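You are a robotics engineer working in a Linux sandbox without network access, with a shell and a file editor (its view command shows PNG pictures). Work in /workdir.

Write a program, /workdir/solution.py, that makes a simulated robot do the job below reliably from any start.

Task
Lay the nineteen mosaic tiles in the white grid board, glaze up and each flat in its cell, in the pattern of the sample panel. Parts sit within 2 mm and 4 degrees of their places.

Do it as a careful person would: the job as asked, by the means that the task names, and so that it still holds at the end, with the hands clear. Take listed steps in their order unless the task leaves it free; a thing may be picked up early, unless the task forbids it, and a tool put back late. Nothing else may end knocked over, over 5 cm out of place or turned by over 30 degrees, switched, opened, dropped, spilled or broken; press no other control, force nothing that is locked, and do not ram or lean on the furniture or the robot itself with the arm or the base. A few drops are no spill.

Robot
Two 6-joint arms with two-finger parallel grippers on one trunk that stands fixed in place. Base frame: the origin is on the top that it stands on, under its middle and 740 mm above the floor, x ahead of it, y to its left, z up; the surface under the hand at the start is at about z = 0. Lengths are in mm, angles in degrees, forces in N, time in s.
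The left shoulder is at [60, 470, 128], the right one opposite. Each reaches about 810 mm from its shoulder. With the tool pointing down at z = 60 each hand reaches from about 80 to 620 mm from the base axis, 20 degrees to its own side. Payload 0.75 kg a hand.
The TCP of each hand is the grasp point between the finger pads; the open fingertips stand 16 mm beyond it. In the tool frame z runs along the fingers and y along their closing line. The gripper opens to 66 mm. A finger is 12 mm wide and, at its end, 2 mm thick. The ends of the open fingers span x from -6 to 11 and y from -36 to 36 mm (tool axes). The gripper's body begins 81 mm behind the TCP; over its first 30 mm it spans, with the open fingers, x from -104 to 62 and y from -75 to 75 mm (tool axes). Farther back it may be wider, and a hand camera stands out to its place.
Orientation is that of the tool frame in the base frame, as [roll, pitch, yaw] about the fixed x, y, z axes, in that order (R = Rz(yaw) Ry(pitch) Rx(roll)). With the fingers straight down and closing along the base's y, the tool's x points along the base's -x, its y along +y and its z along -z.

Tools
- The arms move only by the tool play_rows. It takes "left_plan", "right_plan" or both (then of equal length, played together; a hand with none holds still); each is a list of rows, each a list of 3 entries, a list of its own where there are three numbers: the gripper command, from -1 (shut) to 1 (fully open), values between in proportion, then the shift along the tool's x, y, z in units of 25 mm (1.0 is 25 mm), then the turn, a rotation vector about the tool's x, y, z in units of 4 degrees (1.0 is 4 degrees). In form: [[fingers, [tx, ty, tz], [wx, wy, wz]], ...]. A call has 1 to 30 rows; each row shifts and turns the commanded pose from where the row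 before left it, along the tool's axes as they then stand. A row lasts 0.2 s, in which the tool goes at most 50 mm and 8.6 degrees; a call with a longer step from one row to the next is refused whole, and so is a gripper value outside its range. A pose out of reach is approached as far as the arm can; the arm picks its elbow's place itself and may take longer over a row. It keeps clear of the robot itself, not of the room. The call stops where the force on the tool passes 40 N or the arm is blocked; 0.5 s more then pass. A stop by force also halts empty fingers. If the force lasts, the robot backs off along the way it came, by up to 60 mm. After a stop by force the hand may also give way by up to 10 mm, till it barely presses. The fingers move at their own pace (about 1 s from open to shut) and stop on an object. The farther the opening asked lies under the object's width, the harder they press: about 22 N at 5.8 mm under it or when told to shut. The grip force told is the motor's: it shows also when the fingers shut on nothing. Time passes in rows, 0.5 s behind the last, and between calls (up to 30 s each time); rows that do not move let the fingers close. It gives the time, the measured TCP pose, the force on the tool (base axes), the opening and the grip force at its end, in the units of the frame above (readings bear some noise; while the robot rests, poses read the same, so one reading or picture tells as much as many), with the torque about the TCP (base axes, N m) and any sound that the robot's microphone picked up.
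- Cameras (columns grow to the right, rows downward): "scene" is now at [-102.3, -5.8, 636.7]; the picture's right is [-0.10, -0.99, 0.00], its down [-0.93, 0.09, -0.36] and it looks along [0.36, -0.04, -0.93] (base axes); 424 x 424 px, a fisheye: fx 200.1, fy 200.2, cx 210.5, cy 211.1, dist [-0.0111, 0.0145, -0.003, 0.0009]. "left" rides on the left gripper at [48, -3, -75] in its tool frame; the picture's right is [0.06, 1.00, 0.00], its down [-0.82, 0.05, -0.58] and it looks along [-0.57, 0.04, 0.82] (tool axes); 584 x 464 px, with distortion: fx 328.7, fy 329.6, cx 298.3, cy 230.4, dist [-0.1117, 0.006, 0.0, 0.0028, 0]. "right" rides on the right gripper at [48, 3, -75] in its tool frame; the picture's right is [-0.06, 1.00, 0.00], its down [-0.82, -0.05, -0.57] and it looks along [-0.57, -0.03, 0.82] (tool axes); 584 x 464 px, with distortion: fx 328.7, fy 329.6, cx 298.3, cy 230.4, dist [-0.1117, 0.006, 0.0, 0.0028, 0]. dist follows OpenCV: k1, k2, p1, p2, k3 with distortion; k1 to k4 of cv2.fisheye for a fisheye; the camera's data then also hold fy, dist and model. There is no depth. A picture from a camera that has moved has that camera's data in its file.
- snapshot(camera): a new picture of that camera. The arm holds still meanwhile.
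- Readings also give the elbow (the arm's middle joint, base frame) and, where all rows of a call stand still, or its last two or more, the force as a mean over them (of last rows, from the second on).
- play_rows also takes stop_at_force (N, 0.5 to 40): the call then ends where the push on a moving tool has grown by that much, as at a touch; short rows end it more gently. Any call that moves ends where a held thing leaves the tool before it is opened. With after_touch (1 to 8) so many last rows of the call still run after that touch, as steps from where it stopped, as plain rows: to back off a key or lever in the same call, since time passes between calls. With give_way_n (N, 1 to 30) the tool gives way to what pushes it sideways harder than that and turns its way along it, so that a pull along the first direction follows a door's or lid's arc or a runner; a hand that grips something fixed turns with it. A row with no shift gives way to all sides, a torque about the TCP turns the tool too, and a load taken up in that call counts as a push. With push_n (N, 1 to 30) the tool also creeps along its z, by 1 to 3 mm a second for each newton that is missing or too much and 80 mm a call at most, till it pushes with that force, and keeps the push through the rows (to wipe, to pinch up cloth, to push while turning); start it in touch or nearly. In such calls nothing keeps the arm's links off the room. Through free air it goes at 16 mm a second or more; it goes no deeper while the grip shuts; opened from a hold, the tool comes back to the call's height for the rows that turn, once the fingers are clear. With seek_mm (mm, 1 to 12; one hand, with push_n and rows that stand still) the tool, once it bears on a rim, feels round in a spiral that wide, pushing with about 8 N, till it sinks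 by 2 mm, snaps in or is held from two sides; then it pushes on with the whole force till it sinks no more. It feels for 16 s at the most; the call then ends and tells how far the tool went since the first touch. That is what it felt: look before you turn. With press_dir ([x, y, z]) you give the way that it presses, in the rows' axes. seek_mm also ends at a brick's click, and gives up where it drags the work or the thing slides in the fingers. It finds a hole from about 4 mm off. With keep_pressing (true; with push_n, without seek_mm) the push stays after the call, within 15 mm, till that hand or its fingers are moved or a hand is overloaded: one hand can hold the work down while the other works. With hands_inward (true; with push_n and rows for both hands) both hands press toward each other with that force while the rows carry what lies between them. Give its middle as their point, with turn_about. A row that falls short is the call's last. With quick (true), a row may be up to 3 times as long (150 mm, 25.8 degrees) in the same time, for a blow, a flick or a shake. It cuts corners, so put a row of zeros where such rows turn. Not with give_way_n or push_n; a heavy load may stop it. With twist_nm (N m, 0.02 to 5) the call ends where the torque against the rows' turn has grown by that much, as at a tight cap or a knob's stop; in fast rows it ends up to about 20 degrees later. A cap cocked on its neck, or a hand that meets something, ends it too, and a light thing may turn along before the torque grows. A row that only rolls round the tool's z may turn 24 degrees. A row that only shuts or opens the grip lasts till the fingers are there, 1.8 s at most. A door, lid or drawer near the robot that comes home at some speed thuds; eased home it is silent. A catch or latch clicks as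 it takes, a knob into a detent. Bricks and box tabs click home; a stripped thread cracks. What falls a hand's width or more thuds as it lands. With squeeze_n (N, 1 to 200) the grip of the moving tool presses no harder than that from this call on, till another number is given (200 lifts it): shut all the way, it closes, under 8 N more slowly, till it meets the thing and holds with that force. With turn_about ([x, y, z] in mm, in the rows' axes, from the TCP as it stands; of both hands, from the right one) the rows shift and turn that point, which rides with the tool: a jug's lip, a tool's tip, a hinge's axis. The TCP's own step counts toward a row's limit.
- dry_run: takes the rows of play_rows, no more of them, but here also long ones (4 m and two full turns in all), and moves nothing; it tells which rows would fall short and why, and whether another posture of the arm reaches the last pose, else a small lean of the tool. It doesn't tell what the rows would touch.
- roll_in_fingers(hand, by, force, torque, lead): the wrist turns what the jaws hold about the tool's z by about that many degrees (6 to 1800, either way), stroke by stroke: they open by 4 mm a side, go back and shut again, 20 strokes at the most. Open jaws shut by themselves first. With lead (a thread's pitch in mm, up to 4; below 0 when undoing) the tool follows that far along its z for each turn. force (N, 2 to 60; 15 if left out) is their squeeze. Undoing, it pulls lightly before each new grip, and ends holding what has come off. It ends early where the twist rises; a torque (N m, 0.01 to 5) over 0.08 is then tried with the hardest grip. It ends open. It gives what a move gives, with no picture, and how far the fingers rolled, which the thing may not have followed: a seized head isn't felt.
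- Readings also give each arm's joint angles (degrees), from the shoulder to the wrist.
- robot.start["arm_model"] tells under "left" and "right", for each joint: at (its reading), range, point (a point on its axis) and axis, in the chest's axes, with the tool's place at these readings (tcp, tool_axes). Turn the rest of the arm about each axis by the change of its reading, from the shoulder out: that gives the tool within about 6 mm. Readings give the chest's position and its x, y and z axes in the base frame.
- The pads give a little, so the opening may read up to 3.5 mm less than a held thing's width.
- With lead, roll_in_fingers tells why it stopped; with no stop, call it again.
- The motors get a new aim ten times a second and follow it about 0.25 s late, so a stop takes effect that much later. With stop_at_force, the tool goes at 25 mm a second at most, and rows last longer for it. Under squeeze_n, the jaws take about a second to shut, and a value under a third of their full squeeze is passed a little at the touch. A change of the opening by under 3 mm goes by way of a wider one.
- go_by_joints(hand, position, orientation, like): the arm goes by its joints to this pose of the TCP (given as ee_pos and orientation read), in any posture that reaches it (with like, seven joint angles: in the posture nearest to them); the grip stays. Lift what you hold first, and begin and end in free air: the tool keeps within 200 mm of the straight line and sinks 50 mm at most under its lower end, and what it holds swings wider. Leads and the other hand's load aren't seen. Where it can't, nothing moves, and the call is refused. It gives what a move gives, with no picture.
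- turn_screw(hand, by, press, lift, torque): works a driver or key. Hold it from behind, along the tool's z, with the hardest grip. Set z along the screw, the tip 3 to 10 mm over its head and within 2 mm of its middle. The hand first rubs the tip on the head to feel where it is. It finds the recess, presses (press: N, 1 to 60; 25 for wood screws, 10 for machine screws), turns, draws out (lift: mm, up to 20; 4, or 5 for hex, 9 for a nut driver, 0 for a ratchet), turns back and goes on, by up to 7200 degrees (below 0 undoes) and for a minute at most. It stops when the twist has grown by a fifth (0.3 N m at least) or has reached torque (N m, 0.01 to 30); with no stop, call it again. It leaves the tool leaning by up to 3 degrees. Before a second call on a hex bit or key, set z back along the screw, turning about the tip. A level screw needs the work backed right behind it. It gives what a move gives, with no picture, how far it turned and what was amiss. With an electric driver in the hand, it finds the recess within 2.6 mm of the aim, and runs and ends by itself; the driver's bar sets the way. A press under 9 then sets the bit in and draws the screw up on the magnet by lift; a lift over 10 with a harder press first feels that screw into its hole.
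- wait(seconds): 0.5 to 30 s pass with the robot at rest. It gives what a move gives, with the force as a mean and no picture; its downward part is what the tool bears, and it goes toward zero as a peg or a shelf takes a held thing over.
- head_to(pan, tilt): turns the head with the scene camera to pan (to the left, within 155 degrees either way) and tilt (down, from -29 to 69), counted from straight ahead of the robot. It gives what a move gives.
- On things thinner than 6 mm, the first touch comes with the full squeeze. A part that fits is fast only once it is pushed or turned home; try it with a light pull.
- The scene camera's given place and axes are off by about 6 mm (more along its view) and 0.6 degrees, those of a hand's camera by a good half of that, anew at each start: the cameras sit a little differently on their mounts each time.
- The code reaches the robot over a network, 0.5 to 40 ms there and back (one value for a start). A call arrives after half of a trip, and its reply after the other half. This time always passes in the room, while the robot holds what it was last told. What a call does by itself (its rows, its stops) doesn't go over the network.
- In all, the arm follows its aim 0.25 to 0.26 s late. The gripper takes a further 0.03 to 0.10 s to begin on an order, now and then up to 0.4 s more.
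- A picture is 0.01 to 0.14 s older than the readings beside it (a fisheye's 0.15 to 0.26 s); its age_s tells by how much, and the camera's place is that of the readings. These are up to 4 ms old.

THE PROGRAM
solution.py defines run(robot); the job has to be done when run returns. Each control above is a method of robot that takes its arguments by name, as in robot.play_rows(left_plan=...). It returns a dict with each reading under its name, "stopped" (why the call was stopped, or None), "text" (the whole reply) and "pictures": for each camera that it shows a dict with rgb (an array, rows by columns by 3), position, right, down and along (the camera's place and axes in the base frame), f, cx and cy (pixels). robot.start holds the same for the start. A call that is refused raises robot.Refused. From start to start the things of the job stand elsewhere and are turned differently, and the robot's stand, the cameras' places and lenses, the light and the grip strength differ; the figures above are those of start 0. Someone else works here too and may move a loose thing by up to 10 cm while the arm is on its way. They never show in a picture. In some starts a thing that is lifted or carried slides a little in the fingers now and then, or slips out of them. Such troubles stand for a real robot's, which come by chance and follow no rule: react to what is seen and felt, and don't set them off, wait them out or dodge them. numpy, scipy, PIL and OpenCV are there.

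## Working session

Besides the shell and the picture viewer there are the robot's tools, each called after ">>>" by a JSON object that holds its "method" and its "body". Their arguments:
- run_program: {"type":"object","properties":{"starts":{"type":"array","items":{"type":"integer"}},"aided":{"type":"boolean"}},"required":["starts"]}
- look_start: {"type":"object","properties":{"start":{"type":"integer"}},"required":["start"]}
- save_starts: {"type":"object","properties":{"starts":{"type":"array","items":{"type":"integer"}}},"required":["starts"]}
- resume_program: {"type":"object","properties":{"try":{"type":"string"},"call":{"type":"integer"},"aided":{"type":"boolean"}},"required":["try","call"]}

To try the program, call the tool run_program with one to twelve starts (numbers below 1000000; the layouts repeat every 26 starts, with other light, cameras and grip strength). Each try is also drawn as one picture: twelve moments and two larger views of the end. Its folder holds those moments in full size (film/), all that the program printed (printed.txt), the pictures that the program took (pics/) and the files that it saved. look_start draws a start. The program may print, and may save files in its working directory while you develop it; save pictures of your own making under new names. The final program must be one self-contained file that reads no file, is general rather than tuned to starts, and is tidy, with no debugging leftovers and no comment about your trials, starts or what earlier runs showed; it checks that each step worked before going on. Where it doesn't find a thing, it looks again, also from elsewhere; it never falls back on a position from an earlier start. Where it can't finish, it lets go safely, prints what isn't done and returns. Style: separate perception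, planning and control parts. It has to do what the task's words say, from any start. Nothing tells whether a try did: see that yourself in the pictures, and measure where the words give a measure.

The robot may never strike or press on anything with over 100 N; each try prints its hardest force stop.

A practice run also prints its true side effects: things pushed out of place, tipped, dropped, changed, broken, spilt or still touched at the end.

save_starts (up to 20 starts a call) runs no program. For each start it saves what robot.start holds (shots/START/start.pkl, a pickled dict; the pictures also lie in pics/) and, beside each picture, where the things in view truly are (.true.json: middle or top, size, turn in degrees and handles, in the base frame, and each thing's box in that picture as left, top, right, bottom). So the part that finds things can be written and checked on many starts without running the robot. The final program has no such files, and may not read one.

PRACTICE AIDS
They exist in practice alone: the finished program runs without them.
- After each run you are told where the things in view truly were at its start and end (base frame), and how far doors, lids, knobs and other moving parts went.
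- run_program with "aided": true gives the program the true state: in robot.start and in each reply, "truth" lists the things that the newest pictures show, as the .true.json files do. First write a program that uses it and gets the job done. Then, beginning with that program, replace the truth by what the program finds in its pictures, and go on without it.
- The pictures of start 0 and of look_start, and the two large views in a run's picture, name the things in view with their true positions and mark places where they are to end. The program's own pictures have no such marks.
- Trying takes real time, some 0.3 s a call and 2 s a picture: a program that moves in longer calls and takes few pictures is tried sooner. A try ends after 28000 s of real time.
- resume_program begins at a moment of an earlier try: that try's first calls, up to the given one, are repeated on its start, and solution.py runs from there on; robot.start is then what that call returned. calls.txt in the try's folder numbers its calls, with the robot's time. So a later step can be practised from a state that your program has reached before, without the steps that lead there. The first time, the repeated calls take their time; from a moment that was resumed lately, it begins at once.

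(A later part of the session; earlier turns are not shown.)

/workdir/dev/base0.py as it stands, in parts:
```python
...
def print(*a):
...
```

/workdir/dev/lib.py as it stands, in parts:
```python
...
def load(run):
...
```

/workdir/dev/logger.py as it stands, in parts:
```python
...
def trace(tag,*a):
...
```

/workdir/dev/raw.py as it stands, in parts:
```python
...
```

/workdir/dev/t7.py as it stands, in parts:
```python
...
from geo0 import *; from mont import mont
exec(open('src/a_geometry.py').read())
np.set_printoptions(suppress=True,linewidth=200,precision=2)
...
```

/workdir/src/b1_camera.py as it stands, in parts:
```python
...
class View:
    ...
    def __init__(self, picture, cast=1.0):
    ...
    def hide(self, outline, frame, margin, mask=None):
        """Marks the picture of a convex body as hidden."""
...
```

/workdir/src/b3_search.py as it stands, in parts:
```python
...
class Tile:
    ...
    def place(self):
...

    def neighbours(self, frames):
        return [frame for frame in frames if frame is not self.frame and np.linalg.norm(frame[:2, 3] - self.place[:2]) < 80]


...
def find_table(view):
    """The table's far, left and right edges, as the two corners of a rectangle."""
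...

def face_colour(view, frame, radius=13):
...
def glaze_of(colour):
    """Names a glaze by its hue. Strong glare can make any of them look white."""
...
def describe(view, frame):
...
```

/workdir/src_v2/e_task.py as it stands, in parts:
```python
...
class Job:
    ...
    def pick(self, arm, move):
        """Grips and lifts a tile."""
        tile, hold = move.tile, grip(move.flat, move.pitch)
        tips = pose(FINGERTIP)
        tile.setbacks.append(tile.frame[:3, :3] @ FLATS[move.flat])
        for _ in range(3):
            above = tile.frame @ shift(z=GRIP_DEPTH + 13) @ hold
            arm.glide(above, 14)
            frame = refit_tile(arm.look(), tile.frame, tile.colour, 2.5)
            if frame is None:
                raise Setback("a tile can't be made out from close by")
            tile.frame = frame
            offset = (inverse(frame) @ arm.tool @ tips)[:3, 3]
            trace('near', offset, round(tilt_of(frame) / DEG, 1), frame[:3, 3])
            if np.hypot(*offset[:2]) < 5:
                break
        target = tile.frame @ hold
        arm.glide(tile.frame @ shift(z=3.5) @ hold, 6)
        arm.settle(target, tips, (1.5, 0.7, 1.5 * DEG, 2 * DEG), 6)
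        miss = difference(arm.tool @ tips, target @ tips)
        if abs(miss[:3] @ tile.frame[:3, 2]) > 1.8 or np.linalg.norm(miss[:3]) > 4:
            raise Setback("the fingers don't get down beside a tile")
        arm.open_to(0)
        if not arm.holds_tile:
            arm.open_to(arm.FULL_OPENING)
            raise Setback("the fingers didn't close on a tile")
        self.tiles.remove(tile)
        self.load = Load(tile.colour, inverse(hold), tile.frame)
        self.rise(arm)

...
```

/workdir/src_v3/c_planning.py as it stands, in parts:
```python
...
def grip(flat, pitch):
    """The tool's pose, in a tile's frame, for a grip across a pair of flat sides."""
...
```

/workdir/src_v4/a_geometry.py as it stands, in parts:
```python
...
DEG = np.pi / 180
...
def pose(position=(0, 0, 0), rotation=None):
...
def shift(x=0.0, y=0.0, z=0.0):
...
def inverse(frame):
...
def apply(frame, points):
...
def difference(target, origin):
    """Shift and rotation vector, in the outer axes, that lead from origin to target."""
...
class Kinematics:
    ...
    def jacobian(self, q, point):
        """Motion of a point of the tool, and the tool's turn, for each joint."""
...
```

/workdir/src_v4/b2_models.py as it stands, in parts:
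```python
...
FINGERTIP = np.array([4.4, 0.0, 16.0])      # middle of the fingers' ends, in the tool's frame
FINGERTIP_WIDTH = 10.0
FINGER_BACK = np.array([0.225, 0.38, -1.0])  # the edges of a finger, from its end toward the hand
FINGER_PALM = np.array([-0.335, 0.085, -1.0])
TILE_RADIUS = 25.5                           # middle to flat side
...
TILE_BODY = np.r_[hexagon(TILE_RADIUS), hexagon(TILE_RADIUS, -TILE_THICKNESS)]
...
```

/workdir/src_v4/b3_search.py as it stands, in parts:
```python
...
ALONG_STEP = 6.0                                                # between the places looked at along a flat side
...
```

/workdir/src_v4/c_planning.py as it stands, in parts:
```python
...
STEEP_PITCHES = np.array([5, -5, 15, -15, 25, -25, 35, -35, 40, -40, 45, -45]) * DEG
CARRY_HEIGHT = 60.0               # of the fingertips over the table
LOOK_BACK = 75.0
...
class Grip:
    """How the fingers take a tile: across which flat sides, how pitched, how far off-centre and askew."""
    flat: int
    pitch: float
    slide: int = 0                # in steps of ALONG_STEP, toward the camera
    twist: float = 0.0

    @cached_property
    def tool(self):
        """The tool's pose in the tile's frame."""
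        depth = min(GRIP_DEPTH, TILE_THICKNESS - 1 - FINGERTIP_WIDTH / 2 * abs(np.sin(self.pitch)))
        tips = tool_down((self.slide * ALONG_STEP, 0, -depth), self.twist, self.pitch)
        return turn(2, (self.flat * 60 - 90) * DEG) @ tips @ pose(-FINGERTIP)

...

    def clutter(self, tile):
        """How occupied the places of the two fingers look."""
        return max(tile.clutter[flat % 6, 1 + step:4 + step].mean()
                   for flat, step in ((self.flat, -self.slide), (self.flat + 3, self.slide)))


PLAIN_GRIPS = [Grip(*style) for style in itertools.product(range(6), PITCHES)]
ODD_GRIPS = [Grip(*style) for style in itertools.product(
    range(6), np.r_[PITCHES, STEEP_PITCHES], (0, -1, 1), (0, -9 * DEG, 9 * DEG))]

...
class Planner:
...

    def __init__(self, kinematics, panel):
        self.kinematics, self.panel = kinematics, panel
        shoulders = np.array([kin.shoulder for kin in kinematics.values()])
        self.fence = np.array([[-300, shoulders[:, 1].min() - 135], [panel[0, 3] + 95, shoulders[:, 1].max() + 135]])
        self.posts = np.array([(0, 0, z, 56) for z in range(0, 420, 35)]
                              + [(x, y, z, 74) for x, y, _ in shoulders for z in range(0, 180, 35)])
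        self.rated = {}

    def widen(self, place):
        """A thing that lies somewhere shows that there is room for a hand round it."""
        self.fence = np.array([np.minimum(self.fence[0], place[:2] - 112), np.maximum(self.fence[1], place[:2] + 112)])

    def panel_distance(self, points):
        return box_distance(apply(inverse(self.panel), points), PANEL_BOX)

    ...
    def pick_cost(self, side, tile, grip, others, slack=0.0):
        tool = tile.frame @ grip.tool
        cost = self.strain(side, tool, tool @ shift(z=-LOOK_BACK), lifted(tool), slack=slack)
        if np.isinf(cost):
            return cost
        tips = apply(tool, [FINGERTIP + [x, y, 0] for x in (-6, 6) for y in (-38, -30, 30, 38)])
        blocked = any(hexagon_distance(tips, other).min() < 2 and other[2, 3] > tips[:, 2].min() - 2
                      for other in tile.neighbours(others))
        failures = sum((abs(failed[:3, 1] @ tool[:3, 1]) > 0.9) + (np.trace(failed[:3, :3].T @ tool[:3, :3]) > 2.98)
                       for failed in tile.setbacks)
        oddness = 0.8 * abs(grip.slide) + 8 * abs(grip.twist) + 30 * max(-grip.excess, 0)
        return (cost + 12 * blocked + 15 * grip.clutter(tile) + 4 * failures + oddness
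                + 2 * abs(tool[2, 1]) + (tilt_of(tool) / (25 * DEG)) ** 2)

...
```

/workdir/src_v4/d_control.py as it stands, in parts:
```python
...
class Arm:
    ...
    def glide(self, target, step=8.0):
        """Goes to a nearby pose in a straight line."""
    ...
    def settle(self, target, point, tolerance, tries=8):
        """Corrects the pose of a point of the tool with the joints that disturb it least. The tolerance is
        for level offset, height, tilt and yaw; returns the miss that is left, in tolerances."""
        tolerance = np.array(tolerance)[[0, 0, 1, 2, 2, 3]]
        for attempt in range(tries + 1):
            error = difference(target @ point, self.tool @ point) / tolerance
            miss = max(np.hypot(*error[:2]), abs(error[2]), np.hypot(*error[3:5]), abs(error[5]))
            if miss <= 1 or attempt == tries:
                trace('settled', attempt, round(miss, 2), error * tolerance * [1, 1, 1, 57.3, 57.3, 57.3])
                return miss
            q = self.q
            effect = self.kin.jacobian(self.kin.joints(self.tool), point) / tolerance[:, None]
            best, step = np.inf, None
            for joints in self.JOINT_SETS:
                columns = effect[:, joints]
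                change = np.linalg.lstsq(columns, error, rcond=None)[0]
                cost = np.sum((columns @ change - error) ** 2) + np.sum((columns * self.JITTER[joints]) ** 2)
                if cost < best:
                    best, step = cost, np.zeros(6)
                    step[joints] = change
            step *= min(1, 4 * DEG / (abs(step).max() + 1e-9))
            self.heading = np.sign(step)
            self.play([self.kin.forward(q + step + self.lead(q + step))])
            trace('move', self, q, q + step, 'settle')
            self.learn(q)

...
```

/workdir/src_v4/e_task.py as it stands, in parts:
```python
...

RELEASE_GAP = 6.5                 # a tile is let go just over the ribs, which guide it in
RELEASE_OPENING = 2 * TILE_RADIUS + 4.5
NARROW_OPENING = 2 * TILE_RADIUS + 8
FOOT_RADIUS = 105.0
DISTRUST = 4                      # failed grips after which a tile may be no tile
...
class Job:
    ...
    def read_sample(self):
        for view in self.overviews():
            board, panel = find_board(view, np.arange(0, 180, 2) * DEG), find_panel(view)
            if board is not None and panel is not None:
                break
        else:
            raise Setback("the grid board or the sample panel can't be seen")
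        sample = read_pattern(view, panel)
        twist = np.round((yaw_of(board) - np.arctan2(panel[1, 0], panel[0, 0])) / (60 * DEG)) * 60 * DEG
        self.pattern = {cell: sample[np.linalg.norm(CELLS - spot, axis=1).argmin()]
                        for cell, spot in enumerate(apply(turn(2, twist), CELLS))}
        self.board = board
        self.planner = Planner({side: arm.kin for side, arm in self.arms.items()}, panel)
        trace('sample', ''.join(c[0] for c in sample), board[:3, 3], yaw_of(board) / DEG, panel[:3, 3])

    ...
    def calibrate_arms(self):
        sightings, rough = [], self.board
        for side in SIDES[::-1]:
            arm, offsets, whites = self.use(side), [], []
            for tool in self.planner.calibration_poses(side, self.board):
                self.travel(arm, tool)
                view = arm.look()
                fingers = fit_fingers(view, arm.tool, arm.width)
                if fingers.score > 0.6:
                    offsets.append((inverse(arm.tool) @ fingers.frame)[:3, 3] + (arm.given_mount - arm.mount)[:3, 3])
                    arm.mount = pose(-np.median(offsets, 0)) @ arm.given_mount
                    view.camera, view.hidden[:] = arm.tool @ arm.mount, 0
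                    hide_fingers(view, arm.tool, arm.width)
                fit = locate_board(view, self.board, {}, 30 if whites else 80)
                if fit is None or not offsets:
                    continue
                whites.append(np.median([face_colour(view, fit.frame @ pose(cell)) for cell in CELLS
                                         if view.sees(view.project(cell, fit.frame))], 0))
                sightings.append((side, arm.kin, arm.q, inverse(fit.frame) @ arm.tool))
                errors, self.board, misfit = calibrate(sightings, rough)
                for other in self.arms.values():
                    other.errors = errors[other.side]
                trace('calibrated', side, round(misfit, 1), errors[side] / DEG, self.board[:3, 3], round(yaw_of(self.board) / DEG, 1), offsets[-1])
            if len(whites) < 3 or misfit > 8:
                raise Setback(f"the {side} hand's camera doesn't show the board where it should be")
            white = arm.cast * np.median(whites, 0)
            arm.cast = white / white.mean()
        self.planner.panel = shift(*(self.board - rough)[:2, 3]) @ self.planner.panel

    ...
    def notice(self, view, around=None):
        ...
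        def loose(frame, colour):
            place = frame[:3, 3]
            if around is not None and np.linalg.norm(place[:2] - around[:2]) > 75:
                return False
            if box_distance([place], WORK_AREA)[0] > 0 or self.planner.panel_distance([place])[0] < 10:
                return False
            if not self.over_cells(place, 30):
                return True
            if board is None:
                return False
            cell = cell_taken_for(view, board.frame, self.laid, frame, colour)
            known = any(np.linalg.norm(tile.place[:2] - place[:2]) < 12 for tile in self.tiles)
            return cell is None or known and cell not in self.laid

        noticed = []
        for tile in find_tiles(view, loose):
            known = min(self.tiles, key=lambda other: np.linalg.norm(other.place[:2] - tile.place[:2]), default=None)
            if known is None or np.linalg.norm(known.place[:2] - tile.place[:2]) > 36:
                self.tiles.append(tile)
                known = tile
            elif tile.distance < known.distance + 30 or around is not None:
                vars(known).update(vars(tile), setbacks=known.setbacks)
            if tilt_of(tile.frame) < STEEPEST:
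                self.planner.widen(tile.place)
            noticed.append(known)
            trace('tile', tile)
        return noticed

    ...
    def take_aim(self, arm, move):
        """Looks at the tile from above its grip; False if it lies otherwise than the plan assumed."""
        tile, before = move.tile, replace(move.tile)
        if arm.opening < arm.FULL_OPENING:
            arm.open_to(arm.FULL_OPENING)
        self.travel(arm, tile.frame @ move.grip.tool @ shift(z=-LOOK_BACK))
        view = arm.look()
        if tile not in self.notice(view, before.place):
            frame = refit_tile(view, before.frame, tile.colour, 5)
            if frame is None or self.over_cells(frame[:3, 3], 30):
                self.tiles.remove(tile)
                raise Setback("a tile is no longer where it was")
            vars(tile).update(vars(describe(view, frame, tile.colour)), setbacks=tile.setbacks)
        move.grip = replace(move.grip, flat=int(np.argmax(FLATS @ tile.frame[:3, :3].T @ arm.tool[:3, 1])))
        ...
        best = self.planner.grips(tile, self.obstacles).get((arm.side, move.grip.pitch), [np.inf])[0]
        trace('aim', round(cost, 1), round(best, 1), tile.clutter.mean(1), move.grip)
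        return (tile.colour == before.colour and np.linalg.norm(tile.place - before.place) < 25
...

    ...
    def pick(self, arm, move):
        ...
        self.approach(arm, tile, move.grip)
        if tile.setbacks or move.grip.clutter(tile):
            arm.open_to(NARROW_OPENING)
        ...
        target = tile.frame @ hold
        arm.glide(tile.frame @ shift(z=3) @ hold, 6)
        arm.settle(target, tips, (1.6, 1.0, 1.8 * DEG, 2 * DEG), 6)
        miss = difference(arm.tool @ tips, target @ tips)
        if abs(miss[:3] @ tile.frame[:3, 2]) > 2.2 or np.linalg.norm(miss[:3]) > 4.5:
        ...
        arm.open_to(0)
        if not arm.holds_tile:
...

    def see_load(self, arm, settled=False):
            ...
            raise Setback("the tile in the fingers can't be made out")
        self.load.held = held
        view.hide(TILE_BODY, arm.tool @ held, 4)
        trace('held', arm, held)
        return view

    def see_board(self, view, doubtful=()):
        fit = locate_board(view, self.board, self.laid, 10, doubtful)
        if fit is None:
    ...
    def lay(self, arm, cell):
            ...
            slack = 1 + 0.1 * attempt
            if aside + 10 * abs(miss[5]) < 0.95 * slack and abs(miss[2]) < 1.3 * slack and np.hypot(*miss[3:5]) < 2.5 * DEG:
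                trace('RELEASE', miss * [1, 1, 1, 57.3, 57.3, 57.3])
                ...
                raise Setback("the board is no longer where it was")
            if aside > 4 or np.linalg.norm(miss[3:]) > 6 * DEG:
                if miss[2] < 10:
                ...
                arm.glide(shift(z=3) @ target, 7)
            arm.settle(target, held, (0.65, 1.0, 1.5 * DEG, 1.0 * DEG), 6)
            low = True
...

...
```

View /workdir/v/a.png

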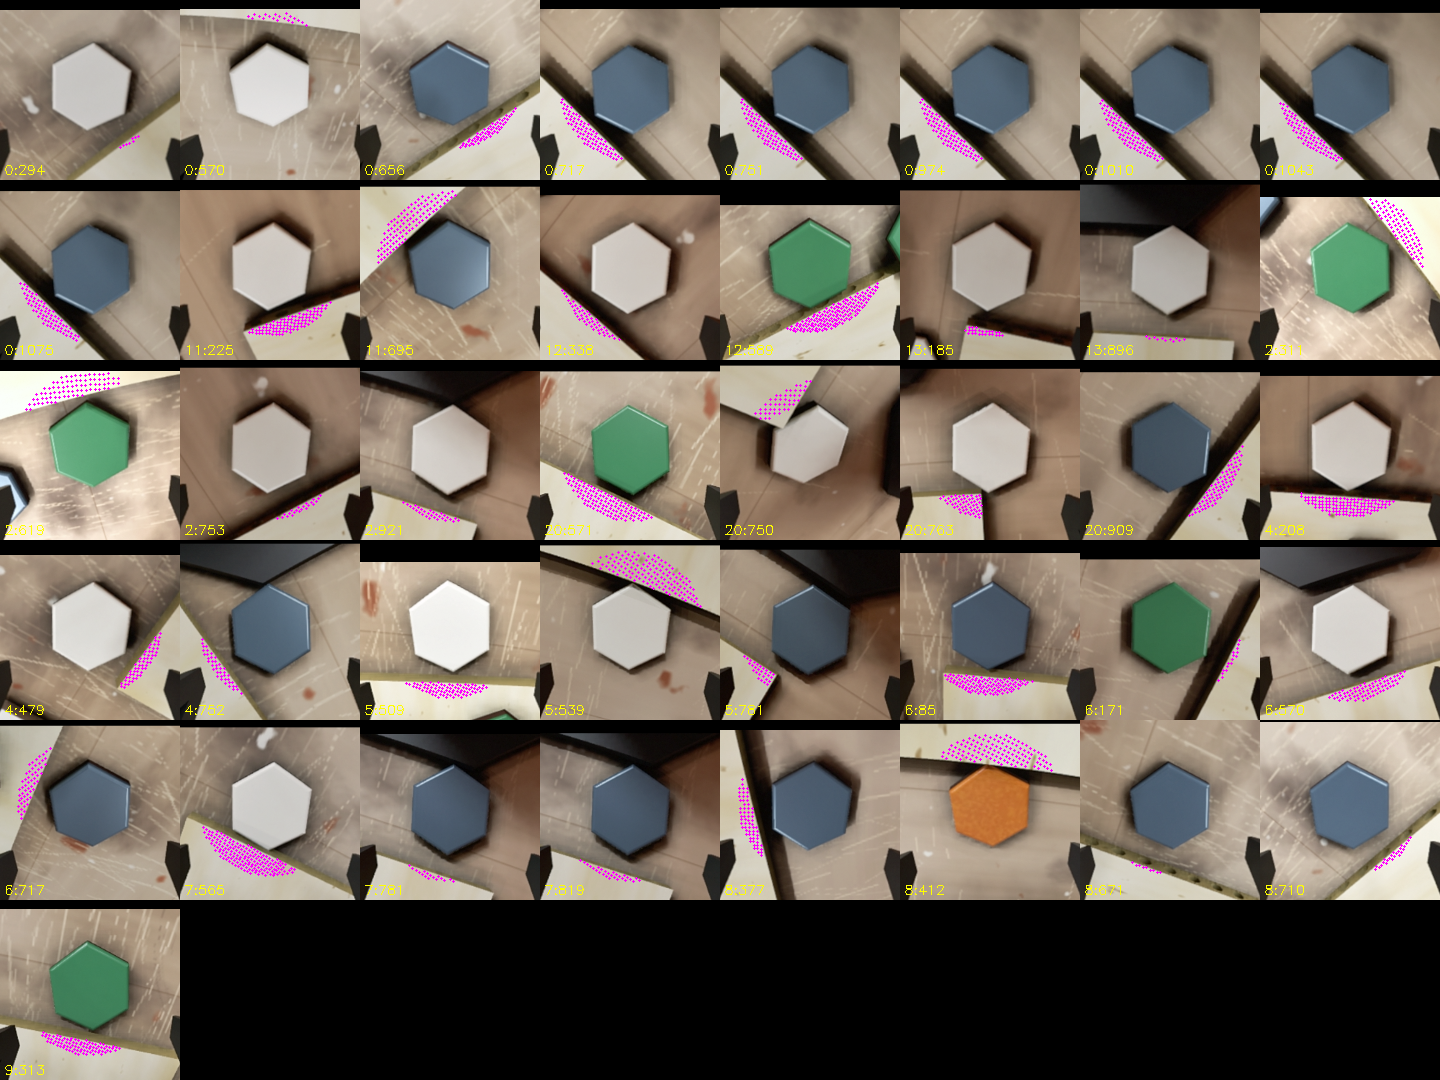

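```bash
cd /workdir; cat > dev/ed.py <<'E'
def sub(path, old, new):
    s=open(path).read(); assert s.count(old)==1,(path,old,s.count(old)); open(path,'w').write(s.replace(old,new))
def between(path, a, b, new):
    s=open(path).read(); i=s.index(a); j=s.index(b,i); open(path,'w').write(s[:i]+new+s[j:])
A,B1,B2,B,C,D,T='src/a_geometry.py','src/b1_camera.py','src/b2_models.py','src/b3_search.py','src/c_planning.py','src/d_control.py','src/e_task.py'
E
python3 - <<'E'
exec(open('dev/ed.py').read())
sub(C,'''CARRY_HEIGHT = 60.0 ''','''NARROW_OPENING = 2 * TILE_RADIUS + 8
CARRY_HEIGHT = 60.0 ''')
sub(C,"    slide: int = 0                # in steps of ALONG_STEP, toward the camera","    slide: float = 0.0            # toward the camera")
sub(C,"(self.slide * ALONG_STEP, 0, -depth)","(self.slide, 0, -depth)")
between(C,'    def clutter(self','\n\nPLAIN_GRIPS','''    def clutter(self, tile, opening=NARROW_OPENING, margin=2.0):
        """How many points of what lies beside a tile are in the way of the fingers."""
        x, y, z = (apply(inverse(self.tool), tile.clutter) - FINGERTIP).T
        reach = FINGERTIP_WIDTH / 2 + margin
        return np.sum((z < 1) & (x < reach - z * FINGER_BACK[0]) & (x > -reach - z * FINGER_PALM[0])
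                      & (abs(y) < opening / 2 + 1.5 + margin - z * FINGER_BACK[1]))
''')
sub(C,"(0, -1, 1), (0, -9 * DEG, 9 * DEG))]","(0, -6, 6), (0, -9 * DEG, 9 * DEG))]")
sub(C,'''    def __init__(self, kinematics, panel):
        self.kinematics, self.panel = kinematics, panel
''','''    def __init__(self, kinematics, panel, table):
        self.kinematics, self.panel, self.table = kinematics, panel, table
''')
between(C,'    def widen(','    def panel_distance','''    def shift_room(self, offset):
        self.panel, self.table = shift(*offset) @ self.panel, self.table + offset

    def widen(self, place):
        """Makes room for a hand round a thing, but not beyond the table, where a wall may stand."""
        room = np.clip(place[:2] + [[-112], [112]], self.table[0] + 8, self.table[1] - 8)
        self.fence = np.array([np.minimum(self.fence[0], room[0]), np.maximum(self.fence[1], room[1])])

''')
sub(C,"oddness = 0.8 * abs(grip.slide)","oddness = abs(grip.slide) / 8")
sub(C,'''        return (cost + 12 * blocked + 15 * grip.clutter(tile) + 4 * failures + oddness
''','''        crowding = min(grip.clutter(tile, margin=3.5), 6) / 3 + 5 * np.sqrt(grip.clutter(tile, margin=1.0))
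        return (cost + 12 * blocked + crowding + 4 * failures + oddness
''')
between(D,'        for attempt in range(tries + 1):','            step *= min','''
        def size(error):
            return max(np.hypot(*error[:2]), abs(error[2]), np.hypot(*error[3:5]), abs(error[5]))

        for attempt in range(tries + 1):
            error = difference(target @ point, self.tool @ point) / tolerance
            if size(error) <= 1 or attempt == tries:
                trace('settled', attempt, round(size(error), 2), error * tolerance * [1, 1, 1, 57.3, 57.3, 57.3])
                return
            q = self.q
            effect = self.kin.jacobian(self.kin.joints(self.tool), point) / tolerance[:, None]
            best, step = np.inf, None
            for joints in self.JOINT_SETS:
                columns = effect[:, joints]
                change = np.linalg.lstsq(columns, error, rcond=None)[0]
                left = error - columns @ change
                cost = 2 * left @ left + 20 * (size(left) > 0.9) + np.sum((columns * self.JITTER[joints]) ** 2)
                if cost < best:
                    best, step = cost, np.zeros(6)
                    step[joints] = change
''')
sub(D,'''        """Corrects the pose of a point of the tool with the joints that disturb it least. The tolerance is
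        for level offset, height, tilt and yaw; returns the miss that is left, in tolerances."""''','''        """Corrects the pose of a point of the tool with the joints that disturb it least.
        The tolerance is for level offset, height, tilt and yaw."""''')
sub(T,"RELEASE_GAP = 6.5 ","RELEASE_GAP = 7.0 ")
sub(T,"NARROW_OPENING = 2 * TILE_RADIUS + 8\n","")
sub(T,"for side, arm in self.arms.items()}, panel)","for side, arm in self.arms.items()}, panel, find_table(view))")
sub(T,"self.planner.panel = shift(*(self.board - rough)[:2, 3]) @ self.planner.panel","self.planner.shift_room((self.board - rough)[:2, 3])\n        trace('room', self.planner.table.ravel(), self.planner.fence.ravel())")
sub(T,'''            known = any(np.linalg.norm(tile.place[:2] - place[:2]) < 12 for tile in self.tiles)
''','''            known = any(tile.in_cell and np.linalg.norm(tile.place[:2] - place[:2]) < 12 for tile in self.tiles)
''')
sub(T,'''            elif tile.distance < known.distance + 30 or around is not None:
                vars(known).update(vars(tile), setbacks=known.setbacks)
''','''            known.update(tile, around is not None or tile.distance < known.distance + 30)
''')
sub(B,'''    def neighbours(self, frames):''','''    def update(self, sighting, better=True):
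        """Takes a better sighting's pose. White doesn't replace a colour, since it may be glare."""
        if better:
            self.frame, self.distance, self.clutter = sighting.frame, sighting.distance, sighting.clutter
        if sighting.colour != "white":
            self.colour = sighting.colour

    def neighbours(self, frames):''')
sub(T,"vars(tile).update(vars(describe(view, frame, tile.colour)), setbacks=tile.setbacks)","tile.update(describe(view, frame))")
sub(T,"round(best, 1), tile.clutter.mean(1), move.grip)","round(best, 1), len(tile.clutter) // 3, move.grip.clutter(tile), move.grip.flat)")
sub(T,"if tile.setbacks or move.grip.clutter(tile):","if tile.setbacks or move.grip.clutter(tile, arm.FULL_OPENING, 5):")
sub(T,'''        arm.glide(tile.frame @ shift(z=3) @ hold, 6)
        arm.settle(target, tips, (1.6, 1.0, 1.8 * DEG, 2 * DEG), 6)
''','''        arm.glide(tile.frame @ shift(z=3.5) @ hold, 6)
        trace('down', apply(inverse(tile.frame) @ arm.tool, FINGERTIP) - apply(hold, FINGERTIP))
        if apply(inverse(tile.frame) @ arm.tool, FINGERTIP)[2] < 1.5:
            arm.settle(target, tips, (1.8, 1.2, 2.2 * DEG, 2.5 * DEG), 7)
''')
sub(T,'''        self.load.held = held
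        view.hide(TILE_BODY, arm.tool @ held, 4)
''','''        self.load.held = held
        colour = glaze_of(face_colour(view, arm.tool @ held))
        if not settled and colour != self.load.tile.colour:
            trace('COLOUR', self.load.tile.colour, colour, face_colour(view, arm.tool @ held))
            self.load.tile.colour = colour
        view.hide(TILE_BODY, arm.tool @ held, 4)
''')
sub(T,"if aside + 10 * abs(miss[5]) < 0.95 * slack and abs(miss[2]) < 1.3 * slack and np.hypot(*miss[3:5]) < 2.5 * DEG:","if aside + 10 * abs(miss[5]) < 1.05 * slack and abs(miss[2]) < 1.7 * slack and np.hypot(*miss[3:5]) < 3 * DEG:")
sub(T,"np.linalg.norm(miss[3:]) > 6 * DEG:","np.linalg.norm(miss[3:]) > 5 * DEG:")
sub(T,"arm.settle(target, held, (0.65, 1.0, 1.5 * DEG, 1.0 * DEG), 6)","arm.settle(target, held, (0.75, 1.4, 2.2 * DEG, 1.1 * DEG), 6)")
E
grep -n "def lay" -A12 src/e_task.py | head -5; for x in "18 755 762" "18 448 458" "17 158 166"; do set -- $x; echo == $1; awk -F'[][]' -v a=$2 -v b=$3 '$2>=a && $2<=b' runs/016_start$1/out.txt | cut -c1-150; done
```

```text
315:    def lay(self, arm, cell):
316-        """Carries the held tile to a cell, guides it over the middle by sight and lets it go."""
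317-        self.rise(arm)
318-        self.see_load(arm)
319-        cost, twist = self.planner.best_drop(arm.side, self.board, seat(cell), self.load.held, self.obstacles, 1)
== 18
[755]   settled 1 0.65 [ 0.3  0.4 -0.6  0.2 -0.7  0.3]
[756]   opening 0 50.5
[759]   held fit 0.49 35
[759] SETBACK lay: the tile in the fingers can't be made out
[760]   held fit 0.53 36
[760] SETBACK lay: the tile in the fingers can't be made out
[761]   held fit 0.5 34
[761] SETBACK lay: the tile in the fingers can't be made out
[761] SETBACK the tile in the fingers can't be made out
== 18
[452]   settled 6 4.74 [ 0.4 -0.8  4.7 -2.7 -0.4 -0.1]
[453]   held kept 0.42 [-0.1  0.1 -0. ]
[453]   held fit 0.74 32
[453]   held tips [ 2.3 -1.8 -8.6] pitch 12.3 roll -2.7 yaw -0.0 w 50.0
[453]   board fit 0.88 65 rival -0.19 offset 0.2
[453]   board [360.   52.4  17.5] 91.28 0.38
[453]   lay 6 [-2.8  5.  -3.4 -9.4 -7.3  0.1]
[453] SETBACK lay: the board is no longer where it was
[455]   held fit 0.82 31
[455]   held tips [-0.3 -0.  -6.8] pitch -1.1 roll -1.5 yaw -0.6 w 50.0
[457]   held fit 0.82 31
[457]   held tips [-0.7 -0.2 -4.4] pitch 7.1 roll 0.0 yaw 0.8 w 50.0
[457]   board fit 0.88 88 rival -0.25 offset 0.3
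[457]   board [359.9  52.3  17.4] 91.24 0.51
[457]   lay 0 [ 0.8  1.3 27.2 -7.7 -2.7 -1. ]
[457] SETBACK lay: the board is no longer where it was
[458]   held fit 0.79 32
[458]   held tips [-0.3  0.  -6.2] pitch 1.4 roll -1.4 yaw -0.3 w 50.0
== 17
[160]   settled 6 1.81 [-0.6  1.  -1.8  0.7  0.7 -0.1]
[161]   held kept 0.98 [-0.   0.1 -0. ]
[161]   held tips [ 0.  -0.1 -7. ] pitch -21.3 roll 0.3 yaw 0.3 w 49.7
[161]   board fit 0.87 29 rival -0.06 offset 58.0
[163]   board again [253. 124.  16.] 3.4991423116975953
[163]   board fit 0.87 29 rival -0.06 offset 58.0
[163] SETBACK lay: the board can't be made out from the hand
[165]   held fit 0.97 30
[165]   held tips [ 0.  -0.2 -6.9] pitch -21.2 roll 0.2 yaw 0.2 w 49.7
```

```bash
cd /workdir; rm -f v/a.png; python3 dev/raw.py 0.75 4 016_start18:759 016_start18:761 016_start18:446 016_start18:453 016_start18:455 016_start18:457 016_start17:161 016_start17:165; awk -F'[][]' '$2>=425 && $2<=452' runs/016_start18/out.txt | grep -v "board" | cut -c1-130;  awk -F'[][]' '$2>=745 && $2<=754 || $2>761 && $2<790' runs/016_start18/out.txt | grep "MOVE\|tile\|near" | cut -c1-130
```

```text
[425]   held fit 0.79 33
[425]   held tips [-0.7 -0.4 -4.8] pitch 5.3 roll 0.1 yaw 0.7 w 50.0
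[425]   lay 0 [-0.   0.8 31.9 -6.9  0.3 -1.4]
[426]   settled 0 0.77 [ 0.1  0.1 -1.5 -0.   0.4  0.1]
[427]   held fit 0.87 32
[427]   held tips [ 1.3 -1.6 -9.2] pitch -0.4 roll 1.4 yaw 0.7 w 50.0
[427]   lay 1 [-2.   3.2 21.6  4.1  3.8 -0.1]
[433]   settled 5 0.49 [ 0.1 -0.2 -0.5 -0.1 -0.2  0. ]
[434]   held kept 0.35 [-0.   0.1 -0. ]
[434]   held fit 0.78 32
[434]   held tips [-0.9 -0.8 -4.5] pitch 4.3 roll 0.1 yaw 0.0 w 50.0
[434]   lay 2 [ 2.5 -3.9 -3.5 -3.2 -3.5  0.7]
[436]   settled 0 0.25 [-0.4 -0.1 -0.   0.   0.1 -0. ]
[437]   held fit 0.87 31
[437]   held tips [-0.2 -0.1 -6.6] pitch 0.2 roll -1.3 yaw -0.4 w 50.0
[437]   lay 3 [-1.2  0.7 18.   4.1  1.   0.3]
[438]   settled 0 0.84 [ 0.2 -0.5 -0.2  0.  -0.2 -0.1]
[439]   held kept 0.65 [ 0.   0.1 -0. ]
[439]   held fit 0.77 32
[439]   held tips [-0.2 -1.5 -6.4] pitch 2.0 roll 0.8 yaw -0.0 w 50.0
[439]   lay 4 [ 1.3  1.2 -0.2 -2.6  0.9 -0.2]
[445]   settled 6 2.7 [ 0.4 -0.4  2.7  3.  -1.3 -0.1]
[446]   held kept 0.55 [-0.1  0.   0. ]
[446]   held fit 0.72 30
[446]   held tips [-0.1 -0.2 -6.5] pitch -1.9 roll -2.4 yaw -0.4 w 50.0
[446]   lay 5 [-1.1 -1.7 -2.5  2.   0.6  0.4]
[452]   settled 6 4.74 [ 0.4 -0.8  4.7 -2.7 -0.4 -0.1]
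[747]   tile white [170.2 416.6  13.3] 0 d 166 err [-13.8   1.6   3. ] true tilt 0
[747] MOVE 14 left white [170.2 416.6  13.3] tilt 0 grip 30 1 -9 cell 4 cost 21.1
[749]   tile white [170.2 416.7  13.3] 0 d 166 err [-13.8   1.7   3.1] true tilt 0
[751]   near [ 0.2 -1.4  2.1] 0.3 [169.4 417.   11.2]
[768]   tile white [247.5 170.6  26.4] 0 d 132 err [-7.4  5.6  0.1] true tilt 0
[768] MOVE 14 left white [247.5 170.6  26.4] tilt 0 grip 0 0 0 cell 4 cost 0.2
[770]   tile white [247.5 171.   25.2] 0 d 163 err [-7.5  6.  -1.1] true tilt 0
[772]   near [-0.1  0.3 -3.2] 0.9 [247.9 171.5  25.6]
```

View /workdir/v/a.png

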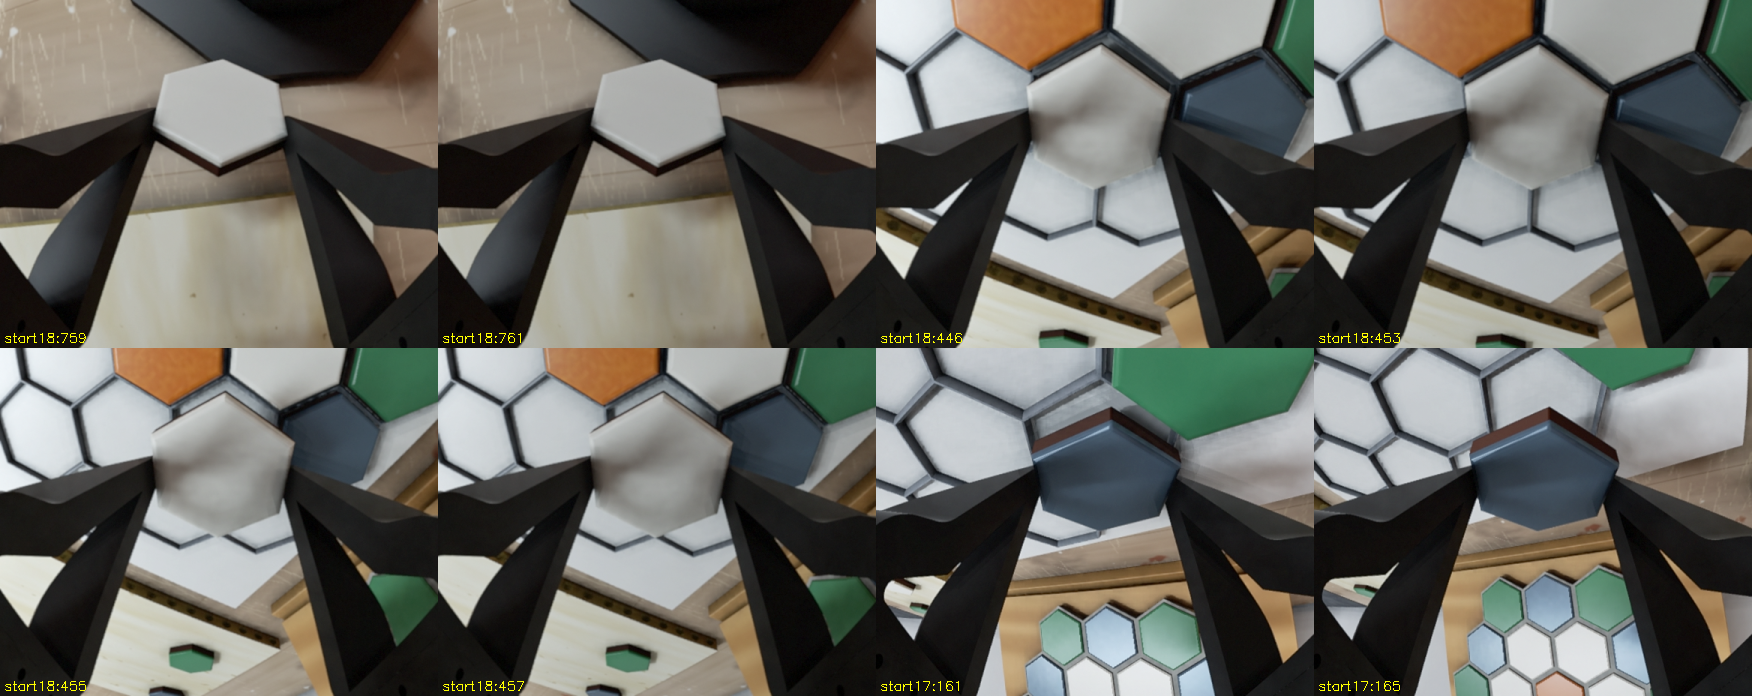

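```bash
cd /workdir; cat > dev/t56.py <<'E'
import glob,re,sys,numpy as np
np.set_printoptions(suppress=True,linewidth=200,precision=2)
first=[];jumps=[];tot=0
for f in sorted(glob.glob(sys.argv[1]+'_start*/out.txt')):
    prev=None; per=[]
    for l in open(f):
        m=re.match(r'\[(\d+)\] MOVE \d+ (\w+) (\w+).*grip (-?\d+)',l)
        if m: prev=None; col=m[3]; side=m[2]; gp=int(m[4])
        m=re.match(r'\[(\d+)\] +held fit (\S+)',l)
        if m: sc=float(m[2])
        m=re.match(r'\[(\d+)\] +held tips \[(.*)\] pitch (\S+) roll (\S+) yaw (\S+)',l)
        if m:
            v=np.r_[np.array(m[2].split(),float),float(m[3]),float(m[4]),float(m[5])]
            if prev is None: first.append(np.r_[v,sc,gp]); per.append((side,v))
            elif abs(v-prev).max()>0:
                tot+=1
                if (abs(v-prev)>[1,.7,1.2,3,2,1]).any(): jumps.append((f[5:-8],int(m[1]),col,sc,prev,v))
            prev=v
    if 0: print(f[5:-8],*[np.r_[np.median([v for s,v in per if s==sd],0)[[1,4,5]],np.std([v for s,v in per if s==sd],0)[[1,4,5]]] for sd in('left','right')])
F=np.array(first); print(len(F)); 
for i,n in enumerate('x y z pitch roll yaw score'.split()): print(n,np.percentile(F[:,i]-(F[:,7] if i==3 else 0),[0,1,10,50,90,99,100]))
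print(len(jumps),tot)
from collections import Counter
print(Counter(j[2] for j in jumps))
for j in jumps:
    if j[0].startswith('013'): print(*j[:4],j[4],j[5]-j[4])
E
python3 dev/t56.py 'runs/01[36]' | cut -c1-150
```

```text
Traceback (most recent call last):
  File "/workdir/dev/t56.py", line 14, in <module>
    if prev is None: first.append(np.r_[v,sc,gp]); per.append((side,v))
                                             ^^
NameError: name 'gp' is not defined. Did you mean: 'np'?
```

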